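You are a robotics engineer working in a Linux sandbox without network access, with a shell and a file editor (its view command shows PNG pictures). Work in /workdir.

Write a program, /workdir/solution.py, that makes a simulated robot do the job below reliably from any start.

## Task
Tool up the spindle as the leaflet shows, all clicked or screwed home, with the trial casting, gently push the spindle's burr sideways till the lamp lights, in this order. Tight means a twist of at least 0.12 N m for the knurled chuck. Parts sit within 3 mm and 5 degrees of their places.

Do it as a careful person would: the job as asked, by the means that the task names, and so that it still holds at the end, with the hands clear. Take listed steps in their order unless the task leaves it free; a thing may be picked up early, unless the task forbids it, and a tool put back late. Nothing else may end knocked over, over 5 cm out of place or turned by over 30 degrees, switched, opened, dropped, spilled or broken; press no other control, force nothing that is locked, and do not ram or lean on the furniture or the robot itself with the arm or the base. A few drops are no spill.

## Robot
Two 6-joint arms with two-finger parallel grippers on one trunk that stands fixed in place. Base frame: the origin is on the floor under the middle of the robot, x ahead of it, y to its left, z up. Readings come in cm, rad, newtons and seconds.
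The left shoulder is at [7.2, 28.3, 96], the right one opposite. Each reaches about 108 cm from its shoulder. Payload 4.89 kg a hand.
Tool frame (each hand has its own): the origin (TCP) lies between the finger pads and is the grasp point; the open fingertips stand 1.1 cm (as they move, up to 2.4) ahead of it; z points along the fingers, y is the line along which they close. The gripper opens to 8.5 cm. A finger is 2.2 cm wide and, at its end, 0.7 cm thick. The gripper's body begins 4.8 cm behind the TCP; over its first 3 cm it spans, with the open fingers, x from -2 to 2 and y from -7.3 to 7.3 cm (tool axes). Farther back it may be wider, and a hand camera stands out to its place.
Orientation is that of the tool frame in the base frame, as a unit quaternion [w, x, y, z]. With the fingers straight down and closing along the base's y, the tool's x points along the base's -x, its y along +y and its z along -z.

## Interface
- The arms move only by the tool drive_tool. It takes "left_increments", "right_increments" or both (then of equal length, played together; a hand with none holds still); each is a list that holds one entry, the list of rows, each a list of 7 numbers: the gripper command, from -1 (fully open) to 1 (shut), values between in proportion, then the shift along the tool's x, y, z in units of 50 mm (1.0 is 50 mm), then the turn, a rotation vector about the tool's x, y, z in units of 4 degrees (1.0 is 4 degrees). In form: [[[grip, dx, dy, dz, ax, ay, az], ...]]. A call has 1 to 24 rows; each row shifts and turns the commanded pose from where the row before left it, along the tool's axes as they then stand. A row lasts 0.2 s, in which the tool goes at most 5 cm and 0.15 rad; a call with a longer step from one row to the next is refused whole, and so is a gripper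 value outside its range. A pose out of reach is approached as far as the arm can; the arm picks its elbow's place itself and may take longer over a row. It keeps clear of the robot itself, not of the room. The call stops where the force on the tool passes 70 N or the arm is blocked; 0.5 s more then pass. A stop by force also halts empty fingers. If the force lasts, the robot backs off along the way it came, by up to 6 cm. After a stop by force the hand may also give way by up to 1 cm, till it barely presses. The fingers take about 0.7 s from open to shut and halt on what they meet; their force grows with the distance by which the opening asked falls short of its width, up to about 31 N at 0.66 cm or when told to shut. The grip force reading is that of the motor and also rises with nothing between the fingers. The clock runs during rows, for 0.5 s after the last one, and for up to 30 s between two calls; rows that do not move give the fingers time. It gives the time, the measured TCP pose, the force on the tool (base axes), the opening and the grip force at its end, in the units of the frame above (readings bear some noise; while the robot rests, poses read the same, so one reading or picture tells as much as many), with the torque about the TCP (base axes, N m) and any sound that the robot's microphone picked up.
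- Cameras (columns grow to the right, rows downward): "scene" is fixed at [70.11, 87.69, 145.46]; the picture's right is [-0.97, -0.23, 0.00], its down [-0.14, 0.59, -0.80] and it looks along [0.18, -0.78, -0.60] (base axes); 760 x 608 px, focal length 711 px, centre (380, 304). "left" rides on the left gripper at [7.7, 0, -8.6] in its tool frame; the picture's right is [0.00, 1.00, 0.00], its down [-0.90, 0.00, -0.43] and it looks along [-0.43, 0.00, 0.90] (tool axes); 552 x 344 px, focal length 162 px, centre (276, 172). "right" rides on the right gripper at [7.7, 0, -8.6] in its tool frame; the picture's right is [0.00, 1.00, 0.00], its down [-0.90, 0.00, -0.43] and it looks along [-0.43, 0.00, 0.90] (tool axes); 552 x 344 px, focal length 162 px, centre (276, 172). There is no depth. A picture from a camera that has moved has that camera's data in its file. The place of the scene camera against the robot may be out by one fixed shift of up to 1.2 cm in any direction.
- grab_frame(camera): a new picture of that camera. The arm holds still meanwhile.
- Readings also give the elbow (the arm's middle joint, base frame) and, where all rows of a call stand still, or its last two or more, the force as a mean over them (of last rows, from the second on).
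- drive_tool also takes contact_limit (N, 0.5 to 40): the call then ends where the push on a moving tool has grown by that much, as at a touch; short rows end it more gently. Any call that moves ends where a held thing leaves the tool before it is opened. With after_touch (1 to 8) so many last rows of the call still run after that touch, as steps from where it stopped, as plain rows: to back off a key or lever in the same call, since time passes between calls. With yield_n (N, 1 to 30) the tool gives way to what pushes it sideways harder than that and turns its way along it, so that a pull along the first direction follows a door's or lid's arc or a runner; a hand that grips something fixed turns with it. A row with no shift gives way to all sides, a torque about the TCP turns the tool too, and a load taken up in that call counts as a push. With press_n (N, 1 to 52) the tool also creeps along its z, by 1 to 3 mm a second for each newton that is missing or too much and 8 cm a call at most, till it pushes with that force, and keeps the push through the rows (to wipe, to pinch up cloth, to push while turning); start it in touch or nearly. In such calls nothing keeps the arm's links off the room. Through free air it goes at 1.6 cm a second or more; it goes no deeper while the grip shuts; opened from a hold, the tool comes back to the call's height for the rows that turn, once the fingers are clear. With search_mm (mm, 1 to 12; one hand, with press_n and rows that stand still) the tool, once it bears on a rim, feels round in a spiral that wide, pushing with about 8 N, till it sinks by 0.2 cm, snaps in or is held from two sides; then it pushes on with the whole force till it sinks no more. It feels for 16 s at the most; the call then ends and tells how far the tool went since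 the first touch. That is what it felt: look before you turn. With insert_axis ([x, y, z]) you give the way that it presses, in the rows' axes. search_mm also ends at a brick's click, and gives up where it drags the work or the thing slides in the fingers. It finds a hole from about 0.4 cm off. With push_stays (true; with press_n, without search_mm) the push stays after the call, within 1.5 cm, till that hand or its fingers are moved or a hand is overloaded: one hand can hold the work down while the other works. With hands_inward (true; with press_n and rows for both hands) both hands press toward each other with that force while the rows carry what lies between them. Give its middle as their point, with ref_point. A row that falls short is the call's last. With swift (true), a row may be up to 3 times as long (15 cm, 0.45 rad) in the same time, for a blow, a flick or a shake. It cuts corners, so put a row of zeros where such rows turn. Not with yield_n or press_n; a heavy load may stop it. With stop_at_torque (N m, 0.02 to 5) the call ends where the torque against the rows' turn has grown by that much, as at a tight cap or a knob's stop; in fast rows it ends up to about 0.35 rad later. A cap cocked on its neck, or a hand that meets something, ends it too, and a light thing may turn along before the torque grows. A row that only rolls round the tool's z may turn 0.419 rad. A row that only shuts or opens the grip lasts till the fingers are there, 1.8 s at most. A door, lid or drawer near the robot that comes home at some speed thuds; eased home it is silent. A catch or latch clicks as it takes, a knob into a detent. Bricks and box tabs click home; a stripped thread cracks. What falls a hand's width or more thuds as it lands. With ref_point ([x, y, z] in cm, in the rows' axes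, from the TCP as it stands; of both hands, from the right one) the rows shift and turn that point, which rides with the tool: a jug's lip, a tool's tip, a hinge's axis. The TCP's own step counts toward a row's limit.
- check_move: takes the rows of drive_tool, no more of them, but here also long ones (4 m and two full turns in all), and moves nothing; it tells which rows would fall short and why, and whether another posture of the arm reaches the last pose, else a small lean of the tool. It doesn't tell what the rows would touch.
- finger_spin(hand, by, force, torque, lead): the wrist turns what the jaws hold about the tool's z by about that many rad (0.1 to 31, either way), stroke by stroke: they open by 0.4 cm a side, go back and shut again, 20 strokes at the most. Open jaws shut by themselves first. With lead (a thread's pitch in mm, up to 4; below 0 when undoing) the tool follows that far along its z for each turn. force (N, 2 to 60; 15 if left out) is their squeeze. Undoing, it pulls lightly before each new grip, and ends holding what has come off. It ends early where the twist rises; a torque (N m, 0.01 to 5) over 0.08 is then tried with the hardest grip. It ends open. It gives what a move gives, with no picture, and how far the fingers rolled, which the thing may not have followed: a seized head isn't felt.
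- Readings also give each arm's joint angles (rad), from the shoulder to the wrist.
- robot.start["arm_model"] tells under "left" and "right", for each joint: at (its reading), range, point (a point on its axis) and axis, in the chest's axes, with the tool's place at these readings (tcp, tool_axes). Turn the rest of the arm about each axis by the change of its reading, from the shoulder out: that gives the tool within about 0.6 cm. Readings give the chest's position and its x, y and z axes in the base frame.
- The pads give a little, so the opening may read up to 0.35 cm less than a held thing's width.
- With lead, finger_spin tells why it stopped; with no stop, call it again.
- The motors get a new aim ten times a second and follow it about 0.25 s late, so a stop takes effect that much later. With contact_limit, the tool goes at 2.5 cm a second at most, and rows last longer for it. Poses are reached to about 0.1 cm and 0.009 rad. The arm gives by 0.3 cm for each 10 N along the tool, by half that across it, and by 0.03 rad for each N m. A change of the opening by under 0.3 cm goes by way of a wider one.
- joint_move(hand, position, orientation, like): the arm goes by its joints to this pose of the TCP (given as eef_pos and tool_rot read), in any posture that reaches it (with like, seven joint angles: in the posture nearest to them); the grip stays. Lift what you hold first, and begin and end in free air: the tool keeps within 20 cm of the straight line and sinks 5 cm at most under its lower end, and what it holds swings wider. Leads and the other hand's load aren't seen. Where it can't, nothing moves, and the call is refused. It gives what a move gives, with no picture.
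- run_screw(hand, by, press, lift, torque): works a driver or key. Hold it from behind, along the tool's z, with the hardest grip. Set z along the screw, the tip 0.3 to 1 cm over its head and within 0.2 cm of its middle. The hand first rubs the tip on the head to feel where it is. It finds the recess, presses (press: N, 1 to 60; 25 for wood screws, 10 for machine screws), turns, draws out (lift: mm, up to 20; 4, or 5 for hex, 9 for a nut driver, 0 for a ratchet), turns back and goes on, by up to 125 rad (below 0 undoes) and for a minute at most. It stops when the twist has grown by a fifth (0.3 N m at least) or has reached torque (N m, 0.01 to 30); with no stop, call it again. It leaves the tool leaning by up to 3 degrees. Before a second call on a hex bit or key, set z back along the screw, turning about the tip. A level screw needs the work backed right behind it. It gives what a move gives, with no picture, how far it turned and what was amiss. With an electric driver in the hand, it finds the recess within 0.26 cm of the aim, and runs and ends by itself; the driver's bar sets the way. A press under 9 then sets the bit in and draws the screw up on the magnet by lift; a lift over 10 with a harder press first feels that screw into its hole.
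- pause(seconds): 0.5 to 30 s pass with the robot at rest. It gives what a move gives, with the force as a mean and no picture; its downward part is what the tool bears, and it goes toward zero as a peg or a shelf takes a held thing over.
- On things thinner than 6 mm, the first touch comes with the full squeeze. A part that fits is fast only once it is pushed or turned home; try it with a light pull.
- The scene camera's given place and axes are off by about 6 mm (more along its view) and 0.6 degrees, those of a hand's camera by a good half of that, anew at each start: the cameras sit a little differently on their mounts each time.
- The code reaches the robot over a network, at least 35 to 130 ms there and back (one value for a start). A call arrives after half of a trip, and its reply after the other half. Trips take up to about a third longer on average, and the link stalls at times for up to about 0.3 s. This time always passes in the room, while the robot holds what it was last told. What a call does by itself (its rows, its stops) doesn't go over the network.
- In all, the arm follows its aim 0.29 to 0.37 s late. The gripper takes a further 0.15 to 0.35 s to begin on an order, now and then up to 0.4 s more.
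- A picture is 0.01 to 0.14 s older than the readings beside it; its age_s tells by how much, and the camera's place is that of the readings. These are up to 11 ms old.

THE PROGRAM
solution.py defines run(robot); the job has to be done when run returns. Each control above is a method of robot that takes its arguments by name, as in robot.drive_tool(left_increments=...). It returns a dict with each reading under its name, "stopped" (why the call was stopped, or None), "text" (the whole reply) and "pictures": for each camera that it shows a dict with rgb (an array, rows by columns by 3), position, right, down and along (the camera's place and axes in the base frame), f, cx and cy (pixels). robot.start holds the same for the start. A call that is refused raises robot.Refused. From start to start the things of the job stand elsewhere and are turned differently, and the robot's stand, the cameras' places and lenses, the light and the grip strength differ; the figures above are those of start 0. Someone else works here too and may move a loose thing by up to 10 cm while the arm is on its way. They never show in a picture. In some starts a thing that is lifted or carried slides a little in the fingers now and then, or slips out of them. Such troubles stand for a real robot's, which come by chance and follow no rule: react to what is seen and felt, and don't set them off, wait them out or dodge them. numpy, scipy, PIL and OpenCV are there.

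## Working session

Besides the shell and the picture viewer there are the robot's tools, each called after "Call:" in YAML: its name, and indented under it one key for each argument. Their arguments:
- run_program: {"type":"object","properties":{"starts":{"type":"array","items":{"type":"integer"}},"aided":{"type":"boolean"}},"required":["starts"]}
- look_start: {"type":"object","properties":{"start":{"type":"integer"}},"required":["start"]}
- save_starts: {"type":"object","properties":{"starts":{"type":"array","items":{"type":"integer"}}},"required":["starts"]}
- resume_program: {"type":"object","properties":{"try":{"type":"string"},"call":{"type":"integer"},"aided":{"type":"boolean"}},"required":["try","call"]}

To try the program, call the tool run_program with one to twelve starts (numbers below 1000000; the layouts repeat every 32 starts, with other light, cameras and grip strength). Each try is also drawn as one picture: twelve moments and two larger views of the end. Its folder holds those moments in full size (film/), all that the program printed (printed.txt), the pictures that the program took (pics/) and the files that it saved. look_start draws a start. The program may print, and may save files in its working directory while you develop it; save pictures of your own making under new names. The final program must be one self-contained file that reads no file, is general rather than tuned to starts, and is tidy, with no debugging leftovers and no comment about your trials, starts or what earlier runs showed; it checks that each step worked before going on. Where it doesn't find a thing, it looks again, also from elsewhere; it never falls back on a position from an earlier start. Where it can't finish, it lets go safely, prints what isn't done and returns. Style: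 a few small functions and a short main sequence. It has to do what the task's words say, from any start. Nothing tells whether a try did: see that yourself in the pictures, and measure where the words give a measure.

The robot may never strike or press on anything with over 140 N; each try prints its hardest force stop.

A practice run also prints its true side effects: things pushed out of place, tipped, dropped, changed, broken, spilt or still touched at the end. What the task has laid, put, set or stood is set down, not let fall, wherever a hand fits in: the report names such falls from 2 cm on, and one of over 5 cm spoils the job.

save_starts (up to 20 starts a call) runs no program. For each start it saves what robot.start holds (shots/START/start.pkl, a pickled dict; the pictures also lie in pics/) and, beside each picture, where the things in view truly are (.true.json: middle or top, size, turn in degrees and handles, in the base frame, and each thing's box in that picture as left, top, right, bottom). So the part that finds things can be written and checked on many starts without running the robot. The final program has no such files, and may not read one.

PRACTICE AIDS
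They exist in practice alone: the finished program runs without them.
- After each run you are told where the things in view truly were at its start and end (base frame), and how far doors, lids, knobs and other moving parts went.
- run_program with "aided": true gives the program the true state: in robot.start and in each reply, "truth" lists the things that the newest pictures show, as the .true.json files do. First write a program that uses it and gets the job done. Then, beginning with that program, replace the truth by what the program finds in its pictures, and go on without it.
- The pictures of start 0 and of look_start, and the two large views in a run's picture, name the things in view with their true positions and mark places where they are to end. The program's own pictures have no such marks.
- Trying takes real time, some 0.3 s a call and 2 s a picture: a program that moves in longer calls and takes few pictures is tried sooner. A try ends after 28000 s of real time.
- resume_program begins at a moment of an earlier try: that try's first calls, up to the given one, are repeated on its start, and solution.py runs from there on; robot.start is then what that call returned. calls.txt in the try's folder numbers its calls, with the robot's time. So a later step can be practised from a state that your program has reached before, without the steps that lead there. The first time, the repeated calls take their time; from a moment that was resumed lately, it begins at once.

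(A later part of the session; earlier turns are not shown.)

View /workdir/runs/002_start1/pics/000_scene.png

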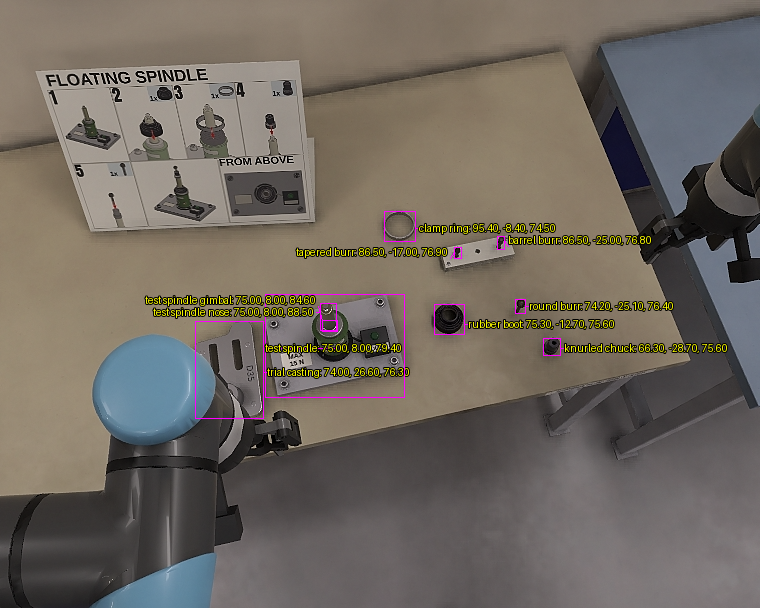

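```bash
cd /workdir; mkdir -p dev; cat > dev/tab.py <<'E'
import json,pickle,numpy as np
for s in range(32):
    th={}
    for c in ['scene','left','right']:
        for t in json.load(open(f'shots/{s}/pics/000_{c}.true.json'))['things']:
            th.setdefault(t['name'],t)
    d=pickle.load(open(f'shots/{s}/start.pkl','rb'))
    print('==',s,'cam',d['pictures']['scene']['position'],d['pictures']['scene']['f'],d['pictures']['left']['f'],d['pictures']['right']['f'],'L',d['left_eef_pos'],'R',d['right_eef_pos'])
    for n,t in th.items():
        if 'gimbal' in n or 'nose' in n: continue
        print('   ',n,t['centre'],t.get('size'),t.get('yaw'),t.get('tilt'),t.get('foot_top_z'),t.get('handles',''))
E
python3 dev/tab.py; python3 -c "
from PIL import Image
for k in range(4):
    W=Image.new('RGB',(760*2,608*2))
    for i in range(4):
        W.paste(Image.open(f'shots/{k*4+i+2}/pics/000_scene.png'),((i%2)*760,(i//2)*608))
    W.save(f'dev/m{k}.png')
"
```

```text
== 0 cam [ 70.11  87.69 145.46] 710.9 162.1 162.1 L [62.75, 33.44, 113.47] R [52.1, -20.6, 109.85]
    rubber boot [72.2, -27.5, 75.6] [5.2, 5.2, 3.2] -175.0 0 [74.0, 77.2] 
    clamp ring [72.8, -14.9, 74.5] [5.9, 5.9, 1.1] 118.0 0 [74.0, 75.1] 
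    knurled chuck [97.0, 13.2, 75.6] [2.4, 2.4, 3.2] -36.0 0 [74.0, 77.2] 
    round burr [90.0, 15.4, 76.4] [1.6, 1.6, 4.8] 91.0 0 [74.0, 78.7] 
    trial casting [85.8, 27.5, 76.3] [17.0, 10.0, 4.6] 173.0 0 [74.0, 78.6] [[80.8, 28.1, 77.4]]
    test spindle [80.0, 8.0, 79.4] [22.0, 14.0, 10.9] -90.0 0 [74.0, 84.9] 
== 1 cam [ 37.53   7.61 183.97] 667.3 162.1 162.1 L [52.18, 20.49, 112.91] R [67.7, -39.73, 105.8]
    rubber boot [75.3, -12.7, 75.6] [5.2, 5.2, 3.2] 40.0 0 [74.0, 77.2] 
    clamp ring [95.4, -8.4, 74.5] [5.9, 5.9, 1.1] -51.0 0 [74.0, 75.1] 
    knurled chuck [66.3, -28.7, 75.6] [2.4, 2.4, 3.2] -77.0 0 [74.0, 77.2] 
    round burr [74.2, -25.1, 76.4] [1.6, 1.6, 4.8] -161.0 0 [74.0, 78.7] 
    trial casting [74.0, 26.6, 76.3] [17.0, 10.0, 4.6] 179.0 0 [74.0, 78.6] [[69.0, 26.7, 77.4]]
    test spindle [75.0, 8.0, 79.4] [22.0, 14.0, 10.9] -90.0 0 [74.0, 84.9] 
    barrel burr [86.5, -25.0, 76.8] [1.0, 1.0, 4.8] -90.0 0 [74.4, 79.2] 
    tapered burr [86.5, -17.0, 76.9] [1.1, 1.1, 5.0] -90.0 0 [74.4, 79.4] 
== 2 cam [ 56.33  24.56 183.77] 572.8 162.1 162.1 L [61.05, 21.89, 107.46] R [54.22, -31.87, 105.8]
    rubber boot [99.9, -12.0, 75.6] [5.2, 5.2, 3.2] 36.0 0 [74.0, 77.2] 
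    clamp ring [72.5, -34.9, 74.5] [5.9, 5.9, 1.1] -151.0 0 [74.0, 75.1] 
    knurled chuck [98.0, -21.9, 75.6] [2.4, 2.4, 3.2] 8.0 0 [74.0, 77.2] 
    round burr [92.9, -33.2, 75.6] [1.6, 1.6, 4.8] -81.0 52 [73.4, 77.9] 
    trial casting [90.0, 38.1, 76.3] [17.0, 10.0, 4.6] -176.0 0 [74.0, 78.6] [[85.0, 37.7, 77.4]]
    test spindle [80.0, 3.0, 79.4] [22.0, 14.0, 10.9] -90.0 0 [74.0, 84.9] 
== 3 cam [ 40.39  -0.42 181.82] 676.0 162.1 162.1 L [47.14, 5.3, 111.3] R [53.32, -43.4, 113.19]
    rubber boot [73.7, -36.8, 75.6] [5.2, 5.2, 3.2] 129.0 0 [74.0, 77.2] 
    clamp ring [87.0, -45.6, 74.5] [5.9, 5.9, 1.1] -104.0 0 [74.0, 75.1] 
    knurled chuck [107.0, -32.9, 75.6] [2.4, 2.4, 3.2] 116.0 0 [74.0, 77.2] 
    round burr [84.6, -16.3, 76.4] [1.6, 1.6, 4.8] -100.0 0 [74.0, 78.7] 
    trial casting [86.5, 23.7, 76.3] [17.0, 10.0, 4.6] 26.0 0 [74.0, 78.6] [[91.0, 25.9, 77.4]]
    test spindle [80.0, -2.0, 79.4] [22.0, 14.0, 10.9] -90.0 0 [74.0, 84.9] 
== 4 cam [ 58.6    1.07 182.89] 697.3 162.1 162.1 L [52.82, 18.71, 104.99] R [64.45, -41.78, 109.26]
    rubber boot [72.0, -26.1, 75.6] [5.2, 5.2, 3.2] -24.0 0 [74.0, 77.2] 
    clamp ring [90.1, -3.7, 74.5] [5.9, 5.9, 1.1] -95.0 0 [74.0, 75.1] 
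    knurled chuck [79.1, -32.5, 75.6] [2.4, 2.4, 3.2] 74.0 0 [74.0, 77.2] 
    round burr [85.1, -24.0, 76.4] [1.6, 1.6, 4.8] 161.0 0 [74.0, 78.7] 
    trial casting [86.1, 22.9, 76.3] [17.0, 10.0, 4.6] -116.0 0 [74.0, 78.6] [[83.9, 18.4, 77.4]]
    test spindle [75.0, -2.0, 79.4] [22.0, 14.0, 10.9] -90.0 0 [74.0, 84.9] 
    barrel burr [86.5, -35.0, 76.8] [1.0, 1.0, 4.8] -90.0 0 [74.4, 79.2] 
    tapered burr [86.5, -27.0, 76.9] [1.1, 1.1, 5.0] -90.0 0 [74.4, 79.4] 
== 5 cam [ 53.81 -13.46 173.33] 557.4 162.1 162.1 L [60.22, 41.13, 105.89] R [67.88, -26.81, 103.5]
    rubber boot [77.5, -16.7, 75.6] [5.2, 5.2, 3.2] -59.0 0 [74.0, 77.2] 
    clamp ring [92.2, 5.1, 74.5] [5.9, 5.9, 1.1] -7.0 0 [74.0, 75.1] 
    knurled chuck [98.5, 2.1, 75.6] [2.4, 2.4, 3.2] -174.0 0 [74.0, 77.2] 
    round burr [78.0, 2.4, 76.4] [1.6, 1.6, 4.8] 5.0 0 [74.0, 78.7] 
    trial casting [81.6, 44.6, 76.3] [17.0, 10.0, 4.6] -50.0 0 [74.0, 78.6] [[84.8, 40.8, 77.4]]
    test spindle [80.0, 18.0, 79.4] [22.0, 14.0, 10.9] -90.0 0 [74.0, 84.9] 
    barrel burr [91.5, -15.0, 76.8] [1.0, 1.0, 4.8] -90.0 0 [74.4, 79.2] 
    tapered burr [91.5, -7.0, 76.9] [1.1, 1.1, 5.0] -90.0 0 [74.4, 79.4] 
== 6 cam [ 40.77  -4.56 183.32] 676.1 162.1 162.1 L [68.04, 30.1, 106.95] R [54.45, -24.14, 106.72]
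    rubber boot [71.7, -35.3, 75.6] [5.2, 5.2, 3.2] -40.0 0 [74.0, 77.2] 
    clamp ring [93.5, 2.3, 74.5] [5.9, 5.9, 1.1] -124.0 0 [74.0, 75.1] 
    knurled chuck [93.7, -15.1, 75.6] [2.4, 2.4, 3.2] -132.0 0 [74.0, 77.2] 
    round burr [63.9, -5.7, 76.4] [1.6, 1.6, 4.8] 78.0 0 [74.0, 78.7] 
    trial casting [81.9, 30.2, 76.3] [17.0, 10.0, 4.6] 27.0 0 [74.0, 78.6] [[86.4, 32.5, 77.4]]
    test spindle [75.0, 8.0, 79.4] [22.0, 14.0, 10.9] -90.0 0 [74.0, 84.9] 
    leaflet [103.4, 36.1, 87.3] [42.0, 19.3, 26.5] -91.0 0 [74.0, 100.5] 
    barrel burr [86.5, -25.0, 76.8] [1.0, 1.0, 4.8] -90.0 0 [74.4, 79.2] 
    tapered burr [86.5, -17.0, 76.9] [1.1, 1.1, 5.0] -90.0 0 [74.4, 79.4] 
== 7 cam [ 17.03 -82.07 215.05] 835.2 162.1 162.1 L [61.79, 30.62, 105.97] R [53.89, -15.43, 113.18]
    rubber boot [76.9, -21.0, 75.6] [5.2, 5.2, 3.2] -50.0 0 [74.0, 77.2] 
    clamp ring [95.5, 1.4, 74.5] [5.9, 5.9, 1.1] 107.0 0 [74.0, 75.1] 
    knurled chuck [77.1, -8.6, 75.6] [2.4, 2.4, 3.2] -15.0 0 [74.0, 77.2] 
    round burr [77.3, -2.4, 76.4] [1.6, 1.6, 4.8] -37.0 0 [74.0, 78.7] 
    trial casting [79.9, 40.0, 76.3] [17.0, 10.0, 4.6] -88.0 0 [74.0, 78.6] [[80.1, 35.0, 77.4]]
    test spindle [80.0, 13.0, 79.4] [22.0, 14.0, 10.9] -90.0 0 [74.0, 84.9] 
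== 8 cam [ 40.22  84.87 151.29] 684.0 162.1 162.1 L [54.46, 13.25, 105.17] R [52.21, -20.4, 109.97]
    rubber boot [75.5, -35.3, 75.6] [5.2, 5.2, 3.2] 144.0 0 [74.0, 77.2] 
    clamp ring [76.0, -14.9, 74.5] [5.9, 5.9, 1.1] 43.0 0 [74.0, 75.1] 
    knurled chuck [67.4, -12.7, 75.6] [2.4, 2.4, 3.2] 113.0 0 [74.0, 77.2] 
    round burr [90.8, -11.4, 76.4] [1.6, 1.6, 4.8] -15.0 0 [74.0, 78.7] 
    trial casting [79.3, 35.3, 76.3] [17.0, 10.0, 4.6] -13.0 0 [74.0, 78.6] [[84.2, 34.2, 77.4]]
    test spindle [75.0, 8.0, 79.4] [22.0, 14.0, 10.9] -90.0 0 [74.0, 84.9] 
== 9 cam [ 53.59   5.6  185.23] 662.4 162.1 162.1 L [66.84, 37.43, 108.44] R [52.1, -20.63, 112.17]
    rubber boot [88.2, 14.2, 75.6] [5.2, 5.2, 3.2] -172.0 0 [74.0, 77.2] 
    clamp ring [76.1, -9.0, 74.5] [5.9, 5.9, 1.1] 151.0 0 [74.0, 75.1] 
    knurled chuck [76.7, 1.0, 75.6] [2.4, 2.4, 3.2] -19.0 0 [74.0, 77.2] 
    round burr [85.9, -26.0, 76.4] [1.6, 1.6, 4.8] -136.0 0 [74.0, 78.7] 
    trial casting [73.0, 41.3, 76.3] [17.0, 10.0, 4.6] -161.0 0 [74.0, 78.6] [[68.2, 39.7, 77.4]]
    test spindle [75.0, 18.0, 79.4] [22.0, 14.0, 10.9] -90.0 0 [74.0, 84.9] 
== 10 cam [ 44.42  -3.46 183.06] 642.4 162.1 162.1 L [60.78, 35.2, 112.06] R [53.35, -17.1, 105.58]
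    rubber boot [92.0, 24.8, 75.6] [5.2, 5.2, 3.2] -168.0 0 [74.0, 77.2] 
    clamp ring [92.9, 14.8, 74.5] [5.9, 5.9, 1.1] -16.0 0 [74.0, 75.1] 
    knurled chuck [76.0, -29.8, 75.6] [2.4, 2.4, 3.2] 31.0 0 [74.0, 77.2] 
    round burr [70.4, -11.9, 76.4] [1.6, 1.6, 4.8] -145.0 0 [74.0, 78.7] 
    trial casting [74.8, 40.0, 76.3] [17.0, 10.0, 4.6] -13.0 0 [74.0, 78.6] [[79.6, 38.9, 77.4]]
    test spindle [75.0, 18.0, 79.4] [22.0, 14.0, 10.9] -90.0 0 [74.0, 84.9] 
    barrel burr [86.5, -15.0, 76.8] [1.0, 1.0, 4.8] -90.0 0 [74.4, 79.2] 
    tapered burr [86.5, -7.0, 76.9] [1.1, 1.1, 5.0] -90.0 0 [74.4, 79.4] 
== 11 cam [ 55.06   3.4  185.96] 680.8 162.1 162.1 L [54.79, 11.79, 111.94] R [48.81, -27.53, 107.75]
    rubber boot [65.3, -21.5, 75.6] [5.2, 5.2, 3.2] 112.0 0 [74.0, 77.2] 
    clamp ring [90.5, -7.1, 74.5] [5.9, 5.9, 1.1] -36.0 0 [74.0, 75.1] 
    knurled chuck [70.3, -35.4, 75.6] [2.4, 2.4, 3.2] 90.0 0 [74.0, 77.2] 
    round burr [83.1, -10.7, 76.4] [1.6, 1.6, 4.8] -42.0 0 [74.0, 78.7] 
    trial casting [81.6, 33.4, 76.3] [17.0, 10.0, 4.6] 117.0 0 [74.0, 78.6] [[79.3, 37.9, 77.4]]
    test spindle [75.0, -2.0, 79.4] [22.0, 14.0, 10.9] -90.0 0 [74.0, 84.9] 
== 12 cam [ 48.43   8.8  181.02] 636.4 162.1 162.1 L [53.02, 18.21, 106.36] R [54.75, -26.13, 104.05]
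    rubber boot [96.9, 2.6, 75.6] [5.2, 5.2, 3.2] 167.0 0 [74.0, 77.2] 
    clamp ring [75.0, -25.5, 74.5] [5.9, 5.9, 1.1] -16.0 0 [74.0, 75.1] 
    knurled chuck [71.6, -36.3, 75.6] [2.4, 2.4, 3.2] 13.0 0 [74.0, 77.2] 
    round burr [90.2, -14.3, 76.4] [1.6, 1.6, 4.8] 171.0 0 [74.0, 78.7] 
    trial casting [81.0, 42.3, 76.3] [17.0, 10.0, 4.6] -126.0 0 [74.0, 78.6] [[78.1, 38.3, 77.4]]
    test spindle [80.0, 3.0, 79.4] [22.0, 14.0, 10.9] -90.0 0 [74.0, 84.9] 
== 13 cam [ 35.19  -1.56 182.25] 687.8 162.1 162.1 L [54.52, 13.04, 108.03] R [56.21, -25.93, 111.55]
    rubber boot [67.4, -32.1, 75.6] [5.2, 5.2, 3.2] 91.0 0 [74.0, 77.2] 
    clamp ring [89.7, 5.6, 74.5] [5.9, 5.9, 1.1] -173.0 0 [74.0, 75.1] 
    knurled chuck [93.0, -12.3, 75.6] [2.4, 2.4, 3.2] -8.0 0 [74.0, 77.2] 
    round burr [83.7, -37.4, 76.4] [1.6, 1.6, 4.8] -156.0 0 [74.0, 78.7] 
    trial casting [84.1, 23.0, 76.3] [17.0, 10.0, 4.6] -35.0 0 [74.0, 78.6] [[88.2, 20.1, 77.4]]
    test spindle [75.0, -2.0, 79.4] [22.0, 14.0, 10.9] -90.0 0 [74.0, 84.9] 
== 14 cam [ 47.5   13.68 177.7 ] 566.7 162.1 162.1 L [54.07, 14.8, 104.53] R [62.41, -30.08, 104.57]
    rubber boot [100.0, -6.5, 75.6] [5.2, 5.2, 3.2] 103.0 0 [74.0, 77.2] 
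    clamp ring [82.0, -41.6, 74.5] [5.9, 5.9, 1.1] -143.0 0 [74.0, 75.1] 
    knurled chuck [77.3, -21.6, 75.6] [2.4, 2.4, 3.2] -164.0 0 [74.0, 77.2] 
    round burr [93.8, -6.7, 76.4] [1.6, 1.6, 4.8] -84.0 0 [74.0, 78.7] 
    trial casting [84.8, 26.5, 76.3] [17.0, 10.0, 4.6] 166.0 0 [74.0, 78.6] [[79.9, 27.8, 77.4]]
    test spindle [80.0, 3.0, 79.4] [22.0, 14.0, 10.9] -90.0 0 [74.0, 84.9] 
    barrel burr [91.5, -30.0, 76.8] [1.0, 1.0, 4.8] -90.0 0 [74.4, 79.2] 
    tapered burr [91.5, -22.0, 76.9] [1.1, 1.1, 5.0] -90.0 0 [74.4, 79.4] 
== 15 cam [ 43.38  13.99 184.73] 648.7 162.1 162.1 L [52.33, 20.04, 113.16] R [57.51, -37.07, 107.7]
    rubber boot [79.0, -21.6, 75.6] [5.2, 5.2, 3.2] -101.0 0 [74.0, 77.2] 
    clamp ring [72.2, -35.4, 74.5] [5.9, 5.9, 1.1] -140.0 0 [74.0, 75.1] 
    knurled chuck [86.5, -5.7, 75.6] [2.4, 2.4, 3.2] 98.0 0 [74.0, 77.2] 
    round burr [99.9, -9.2, 76.4] [1.6, 1.6, 4.8] -106.0 0 [74.0, 78.7] 
    trial casting [74.5, 32.0, 76.3] [17.0, 10.0, 4.6] -16.0 0 [74.0, 78.6] [[79.3, 30.6, 77.4]]
    test spindle [75.0, -2.0, 79.4] [22.0, 14.0, 10.9] -90.0 0 [74.0, 84.9] 
    barrel burr [86.5, -35.0, 76.8] [1.0, 1.0, 4.8] -90.0 0 [74.4, 79.2] 
    tapered burr [86.5, -27.0, 76.9] [1.1, 1.1, 5.0] -90.0 0 [74.4, 79.4] 
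== 16 cam [ 37.32 -81.4  110.19] 698.3 162.1 162.1 L [62.48, 20.69, 109.16] R [58.14, -25.8, 112.24]
    rubber boot [69.1, -28.9, 75.6] [5.2, 5.2, 3.2] -58.0 0 [74.0, 77.2] 
    clamp ring [88.4, -11.7, 74.5] [5.9, 5.9, 1.1] 30.0 0 [74.0, 75.1] 
    knurled chuck [99.7, -35.3, 75.6] [2.4, 2.4, 3.2] -66.0 0 [74.0, 77.2] 
    round burr [92.1, 1.4, 76.4] [1.6, 1.6, 4.8] 139.0 0 [74.0, 78.7] 
    trial casting [73.4, 26.0, 76.3] [17.0, 10.0, 4.6] 92.0 0 [74.0, 78.6] [[73.2, 30.9, 77.4]]
    test spindle [75.0, -2.0, 79.4] [22.0, 14.0, 10.9] -90.0 0 [74.0, 84.9] 
    leaflet [94.6, 32.5, 87.3] [42.0, 19.3, 26.5] -79.0 0 [74.0, 100.5] 
== 17 cam [ 47.97  22.99 178.39] 611.2 162.1 162.1 L [57.38, 20.44, 106.52] R [66.98, -44.03, 108.08]
    rubber boot [64.9, -23.6, 75.6] [5.2, 5.2, 3.2] 155.0 0 [74.0, 77.2] 
    clamp ring [68.8, -10.0, 74.5] [5.9, 5.9, 1.1] -87.0 0 [74.0, 75.1] 
    knurled chuck [94.3, -25.6, 75.6] [2.4, 2.4, 3.2] -116.0 0 [74.0, 77.2] 
    round burr [84.8, -33.2, 76.4] [1.6, 1.6, 4.8] -135.0 0 [74.0, 78.7] 
    trial casting [70.3, 37.4, 76.3] [17.0, 10.0, 4.6] -118.0 0 [74.0, 78.6] [[68.0, 33.0, 77.4]]
    test spindle [75.0, 8.0, 79.4] [22.0, 14.0, 10.9] -90.0 0 [74.0, 84.9] 
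    barrel burr [86.5, -25.0, 76.8] [1.0, 1.0, 4.8] -90.0 0 [74.4, 79.2] 
== 18 cam [ 56.48   9.42 181.02] 621.8 162.1 162.1 L [53.51, 16.66, 110.05] R [52.12, -20.66, 108.76]
    rubber boot [79.8, -13.1, 75.6] [5.2, 5.2, 3.2] -38.0 0 [74.0, 77.2] 
    clamp ring [73.7, -23.3, 74.5] [5.9, 5.9, 1.1] -64.0 0 [74.0, 75.1] 
    knurled chuck [85.2, -38.5, 75.6] [2.4, 2.4, 3.2] 45.0 0 [74.0, 77.2] 
    round burr [91.5, -0.4, 76.4] [1.6, 1.6, 4.8] 109.0 0 [74.0, 78.7] 
    trial casting [80.2, 35.0, 76.3] [17.0, 10.0, 4.6] 94.0 0 [74.0, 78.6] [[79.8, 40.0, 77.4]]
    test spindle [75.0, 3.0, 79.4] [22.0, 14.0, 10.9] -90.0 0 [74.0, 84.9] 
== 19 cam [ 60.15  41.75 181.64] 613.9 162.1 162.1 L [61.64, 30.98, 103.49] R [58.9, -21.63, 111.79]
    rubber boot [78.4, -16.2, 75.6] [5.2, 5.2, 3.2] 47.0 0 [74.0, 77.2] 
    clamp ring [93.6, 1.9, 74.5] [5.9, 5.9, 1.1] -20.0 0 [74.0, 75.1] 
    knurled chuck [96.5, -6.3, 75.6] [2.4, 2.4, 3.2] -96.0 0 [74.0, 77.2] 
    round burr [76.7, -25.2, 76.4] [1.6, 1.6, 4.8] 85.0 0 [74.0, 78.7] 
    trial casting [76.0, 39.1, 76.3] [17.0, 10.0, 4.6] 154.0 0 [74.0, 78.6] [[71.5, 41.4, 77.4]]
    test spindle [75.0, 13.0, 79.4] [22.0, 14.0, 10.9] -90.0 0 [74.0, 84.9] 
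    barrel burr [86.5, -20.0, 76.8] [1.0, 1.0, 4.8] -90.0 0 [74.4, 79.2] 
== 20 cam [ 53.21  45.82 213.57] 835.2 162.1 162.1 L [52.2, 20.46, 105.31] R [56.87, -31.46, 112.27]
    rubber boot [96.0, -6.9, 75.6] [5.2, 5.2, 3.2] 32.0 0 [74.0, 77.2] 
    clamp ring [82.8, -22.1, 74.5] [5.9, 5.9, 1.1] -60.0 0 [74.0, 75.1] 
    knurled chuck [91.4, -36.1, 75.6] [2.4, 2.4, 3.2] -5.0 0 [74.0, 77.2] 
    round burr [75.1, -11.4, 76.4] [1.6, 1.6, 4.8] -80.0 0 [74.0, 78.7] 
    trial casting [90.8, 31.3, 76.3] [17.0, 10.0, 4.6] 67.0 0 [74.0, 78.6] [[92.8, 35.9, 77.4]]
    test spindle [85.0, 8.0, 79.4] [22.0, 14.0, 10.9] -90.0 0 [74.0, 84.9] 
== 21 cam [ 58.29   8.12 174.23] 578.2 162.1 162.1 L [66.74, 36.14, 107.39] R [54.16, -14.48, 105.26]
    rubber boot [78.1, -14.4, 75.6] [5.2, 5.2, 3.2] 108.0 0 [74.0, 77.2] 
    clamp ring [91.2, 7.2, 74.5] [5.9, 5.9, 1.1] -25.0 0 [74.0, 75.1] 
    knurled chuck [72.9, -0.8, 75.6] [2.4, 2.4, 3.2] -141.0 0 [74.0, 77.2] 
    round burr [83.6, 3.3, 76.4] [1.6, 1.6, 4.8] 8.0 0 [74.0, 78.7] 
    trial casting [74.3, 45.0, 76.3] [17.0, 10.0, 4.6] -63.0 0 [74.0, 78.6] [[76.5, 40.5, 77.4]]
    test spindle [75.0, 18.0, 79.4] [22.0, 14.0, 10.9] -90.0 0 [74.0, 84.9] 
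    barrel burr [86.5, -15.0, 76.8] [1.0, 1.0, 4.8] -90.0 0 [74.4, 79.2] 
    tapered burr [86.5, -7.0, 76.9] [1.1, 1.1, 5.0] -90.0 0 [74.4, 79.4] 
== 22 cam [ 49.59  81.82 196.7 ] 835.2 162.1 162.1 L [52.5, 19.55, 108.12] R [60.59, -29.74, 113.28]
    rubber boot [88.3, 2.8, 75.6] [5.2, 5.2, 3.2] -146.0 0 [74.0, 77.2] 
    clamp ring [89.0, -14.2, 74.5] [5.9, 5.9, 1.1] -104.0 0 [74.0, 75.1] 
    knurled chuck [81.1, -18.7, 75.6] [2.4, 2.4, 3.2] 54.0 0 [74.0, 77.2] 
    round burr [77.2, -27.1, 76.4] [1.6, 1.6, 4.8] 88.0 0 [74.0, 78.7] 
    trial casting [73.1, 24.4, 76.3] [17.0, 10.0, 4.6] 128.0 0 [74.0, 78.6] [[70.0, 28.3, 77.4]]
    test spindle [75.0, -2.0, 79.4] [22.0, 14.0, 10.9] -90.0 0 [74.0, 84.9] 
    barrel burr [86.5, -35.0, 76.8] [1.0, 1.0, 4.8] -90.0 0 [74.4, 79.2] 
    tapered burr [86.5, -27.0, 76.9] [1.1, 1.1, 5.0] -90.0 0 [74.4, 79.4] 
== 23 cam [ 40.1   15.46 175.72] 802.6 162.1 162.1 L [65.03, 39.54, 110.65] R [59.84, -24.47, 105.56]
    rubber boot [73.7, -12.1, 75.6] [5.2, 5.2, 3.2] -35.0 0 [74.0, 77.2] 
    clamp ring [88.7, 7.1, 74.5] [5.9, 5.9, 1.1] 80.0 0 [74.0, 75.1] 
    knurled chuck [89.5, -7.9, 75.6] [2.4, 2.4, 3.2] 28.0 0 [74.0, 77.2] 
    round burr [65.4, -9.0, 76.4] [1.6, 1.6, 4.8] 140.0 0 [74.0, 78.7] 
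    trial casting [76.0, 37.7, 76.3] [17.0, 10.0, 4.6] -129.0 0 [74.0, 78.6] [[72.9, 33.8, 77.4]]
    test spindle [75.0, 13.0, 79.4] [22.0, 14.0, 10.9] -90.0 0 [74.0, 84.9] 
    barrel burr [86.5, -20.0, 76.8] [1.0, 1.0, 4.8] -90.0 0 [74.4, 79.2] 
    tapered burr [86.5, -12.0, 76.9] [1.1, 1.1, 5.0] -90.0 0 [74.4, 79.4] 
== 24 cam [ 47.45  37.31 183.69] 628.7 162.1 162.1 L [54.68, 12.35, 112.49] R [53.53, -33.96, 105.08]
    rubber boot [98.0, -18.7, 75.6] [5.2, 5.2, 3.2] 20.0 0 [74.0, 77.2] 
    clamp ring [73.2, -12.1, 74.5] [5.9, 5.9, 1.1] -121.0 0 [74.0, 75.1] 
    knurled chuck [91.1, -8.7, 75.6] [2.4, 2.4, 3.2] 67.0 0 [74.0, 77.2] 
    round burr [76.9, -25.9, 76.4] [1.6, 1.6, 4.8] 29.0 0 [74.0, 78.7] 
    trial casting [95.0, 4.4, 76.3] [17.0, 10.0, 4.6] 46.0 0 [74.0, 78.6] [[98.5, 8.0, 77.4]]
    test spindle [75.0, 8.0, 79.4] [22.0, 14.0, 10.9] -90.0 0 [74.0, 84.9] 
    barrel burr [86.5, -25.0, 76.8] [1.0, 1.0, 4.8] -90.0 0 [74.4, 79.2] 
== 25 cam [ 55.39  17.49 176.26] 587.5 162.1 162.1 L [58.84, 17.55, 107.35] R [52.36, -27.94, 107.77]
    rubber boot [98.3, -16.2, 75.6] [5.2, 5.2, 3.2] -170.0 0 [74.0, 77.2] 
    clamp ring [77.2, -28.9, 74.5] [5.9, 5.9, 1.1] -37.0 0 [74.0, 75.1] 
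    knurled chuck [90.8, -6.7, 75.6] [2.4, 2.4, 3.2] -118.0 0 [74.0, 77.2] 
    round burr [66.6, -19.8, 76.4] [1.6, 1.6, 4.8] 108.0 0 [74.0, 78.7] 
    trial casting [83.0, 22.7, 76.3] [17.0, 10.0, 4.6] 63.0 0 [74.0, 78.6] [[85.3, 27.2, 77.4]]
    test spindle [75.0, -2.0, 79.4] [22.0, 14.0, 10.9] -90.0 0 [74.0, 84.9] 
== 26 cam [ 43.93 -51.79 155.53] 725.0 162.1 162.1 L [62.96, 31.95, 107.67] R [52.42, -19.82, 113.0]
    rubber boot [81.0, -11.9, 75.6] [5.2, 5.2, 3.2] -142.0 0 [74.0, 77.2] 
    clamp ring [93.0, -1.5, 74.5] [5.9, 5.9, 1.1] 91.0 0 [74.0, 75.1] 
    knurled chuck [86.5, -30.2, 75.6] [2.4, 2.4, 3.2] 48.0 0 [74.0, 77.2] 
    round burr [93.8, 5.5, 76.4] [1.6, 1.6, 4.8] -169.0 0 [74.0, 78.7] 
    trial casting [86.8, 33.1, 76.3] [17.0, 10.0, 4.6] -26.0 0 [74.0, 78.6] [[91.3, 30.9, 77.4]]
    test spindle [80.0, 8.0, 79.4] [22.0, 14.0, 10.9] -90.0 0 [74.0, 84.9] 
== 27 cam [ 41.74   9.77 178.76] 683.2 162.1 162.1 L [51.91, 21.19, 111.95] R [53.49, -16.78, 106.5]
    rubber boot [66.9, -6.6, 75.6] [5.2, 5.2, 3.2] -158.0 0 [74.0, 77.2] 
    clamp ring [93.3, 0.7, 74.5] [5.9, 5.9, 1.1] 53.0 0 [74.0, 75.1] 
    knurled chuck [79.3, -21.2, 75.6] [2.4, 2.4, 3.2] 103.0 0 [74.0, 77.2] 
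    round burr [100.8, -2.5, 76.4] [1.6, 1.6, 4.8] -72.0 0 [74.0, 78.7] 
    trial casting [83.1, 36.3, 76.3] [17.0, 10.0, 4.6] -37.0 0 [74.0, 78.6] [[87.0, 33.3, 77.4]]
    test spindle [75.0, 13.0, 79.4] [22.0, 14.0, 10.9] -90.0 0 [74.0, 84.9] 
    barrel burr [86.5, -20.0, 76.8] [1.0, 1.0, 4.8] -90.0 0 [74.4, 79.2] 
    tapered burr [86.5, -12.0, 76.9] [1.1, 1.1, 5.0] -90.0 0 [74.4, 79.4] 
== 28 cam [ 52.81  33.32 181.71] 617.9 162.1 162.1 L [56.67, 29.79, 113.25] R [61.35, -15.69, 106.64]
    rubber boot [98.2, -0.9, 75.6] [5.2, 5.2, 3.2] 156.0 0 [74.0, 77.2] 
    clamp ring [93.2, 9.8, 74.5] [5.9, 5.9, 1.1] -172.0 0 [74.0, 75.1] 
    knurled chuck [84.5, -16.5, 75.6] [2.4, 2.4, 3.2] -164.0 0 [74.0, 77.2] 
    round burr [90.8, 22.5, 76.4] [1.6, 1.6, 4.8] -53.0 0 [74.0, 78.7] 
    trial casting [89.1, 38.1, 76.3] [17.0, 10.0, 4.6] 67.0 0 [74.0, 78.6] [[91.1, 42.7, 77.4]]
    test spindle [80.0, 13.0, 79.4] [22.0, 14.0, 10.9] -90.0 0 [74.0, 84.9] 
    barrel burr [91.5, -20.0, 76.8] [1.0, 1.0, 4.8] -90.0 0 [74.4, 79.2] 
    tapered burr [91.5, -12.0, 76.9] [1.1, 1.1, 5.0] -90.0 0 [74.4, 79.4] 
== 29 cam [ 47.86  13.99 178.28] 835.2 162.1 162.1 L [65.54, 40.89, 109.12] R [51.82, -21.34, 111.09]
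    rubber boot [88.5, 5.0, 75.6] [5.2, 5.2, 3.2] 167.0 0 [74.0, 77.2] 
    clamp ring [94.6, -9.7, 74.5] [5.9, 5.9, 1.1] -146.0 0 [74.0, 75.1] 
    knurled chuck [85.9, 11.7, 75.6] [2.4, 2.4, 3.2] -54.0 0 [74.0, 77.2] 
    round burr [85.5, -9.7, 76.4] [1.6, 1.6, 4.8] -64.0 0 [74.0, 78.7] 
    trial casting [74.0, 38.3, 76.3] [17.0, 10.0, 4.6] 153.0 0 [74.0, 78.6] [[69.6, 40.6, 77.4]]
    test spindle [75.0, 8.0, 79.4] [22.0, 14.0, 10.9] -90.0 0 [74.0, 84.9] 
    leaflet [99.3, 37.6, 87.3] [42.0, 19.3, 26.5] -84.0 0 [74.0, 100.5] 
== 30 cam [ 37.4   62.   139.72] 835.2 162.1 162.1 L [67.51, 20.03, 103.59] R [61.77, -40.05, 109.35]
    rubber boot [98.2, -26.5, 75.6] [5.2, 5.2, 3.2] 69.0 0 [74.0, 77.2] 
    clamp ring [88.9, -8.0, 74.5] [5.9, 5.9, 1.1] 177.0 0 [74.0, 75.1] 
    knurled chuck [83.0, -16.7, 75.6] [2.4, 2.4, 3.2] 152.0 0 [74.0, 77.2] 
    round burr [76.2, -22.1, 76.4] [1.6, 1.6, 4.8] -59.0 0 [74.0, 78.7] 
    trial casting [83.8, 27.8, 76.3] [17.0, 10.0, 4.6] 121.0 0 [74.0, 78.6] [[81.2, 32.1, 77.4]]
    test spindle [75.0, -2.0, 79.4] [22.0, 14.0, 10.9] -90.0 0 [74.0, 84.9] 
    barrel burr [86.5, -35.0, 76.8] [1.0, 1.0, 4.8] -90.0 0 [74.4, 79.2] 
    leaflet [104.2, 20.6, 87.3] [42.0, 19.3, 26.5] -89.0 0 [74.0, 100.5] 
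    tapered burr [86.5, -27.0, 76.9] [1.1, 1.1, 5.0] -90.0 0 [74.4, 79.4] 
== 31 cam [ 51.13  17.96 179.48] 629.0 162.1 162.1 L [50.62, 24.14, 110.22] R [51.66, -21.74, 106.08]
    rubber boot [79.8, -21.6, 75.6] [5.2, 5.2, 3.2] -129.0 0 [74.0, 77.2] 
    clamp ring [99.0, 4.9, 74.5] [5.9, 5.9, 1.1] -109.0 0 [74.0, 75.1] 
    knurled chuck [92.2, -27.5, 75.6] [2.4, 2.4, 3.2] 51.0 0 [74.0, 77.2] 
    round burr [80.5, -7.6, 76.4] [1.6, 1.6, 4.8] -129.0 0 [74.0, 78.7] 
    trial casting [78.3, 27.8, 76.3] [17.0, 10.0, 4.6] 162.0 0 [74.0, 78.6] [[73.6, 29.3, 77.4]]
    test spindle [75.0, 8.0, 79.4] [22.0, 14.0, 10.9] -90.0 0 [74.0, 84.9] 
```

View /workdir/dev/m0.png

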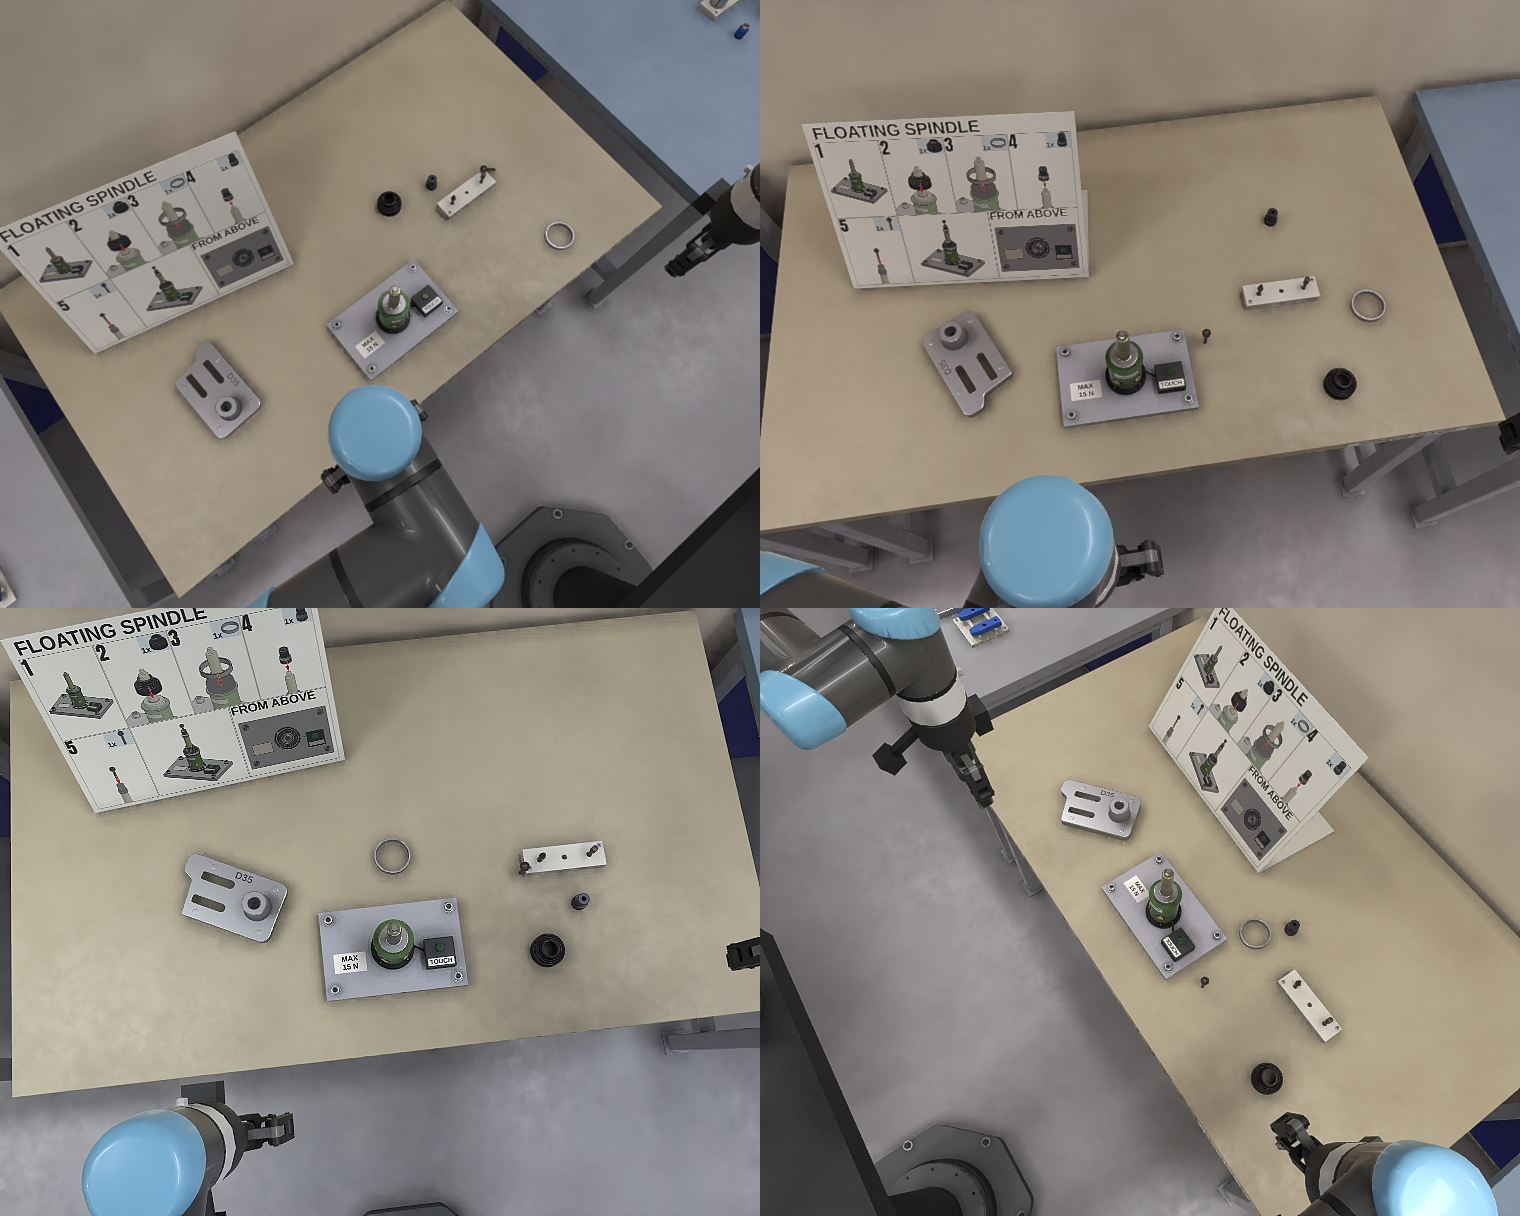

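```bash
cd /workdir; python3 -c "
from PIL import Image
a=Image.open('shots/4/pics/000_scene.png').crop((0,0,350,210)).resize((1400,840),Image.LANCZOS)
W=Image.new('RGB',(1400,1340))
W.paste(a,(0,0))
W.paste(Image.open('shots/2/pics/000_scene.png').crop((410,150,510,230)).resize((625,500),Image.LANCZOS),(0,840))
W.paste(Image.open('shots/4/pics/000_scene.png').crop((510,220,610,300)).resize((625,500),Image.LANCZOS),(700,840))
W.save('dev/z.png')
W=Image.new('RGB',(380*5,304*4))
for i,s in enumerate(range(6,26)):
    W.paste(Image.open(f'shots/{s}/pics/000_scene.png').resize((380,304),Image.LANCZOS),((i%5)*380,(i//5)*304))
W.save('dev/m1.png')
"
```

```text
(no output)
```

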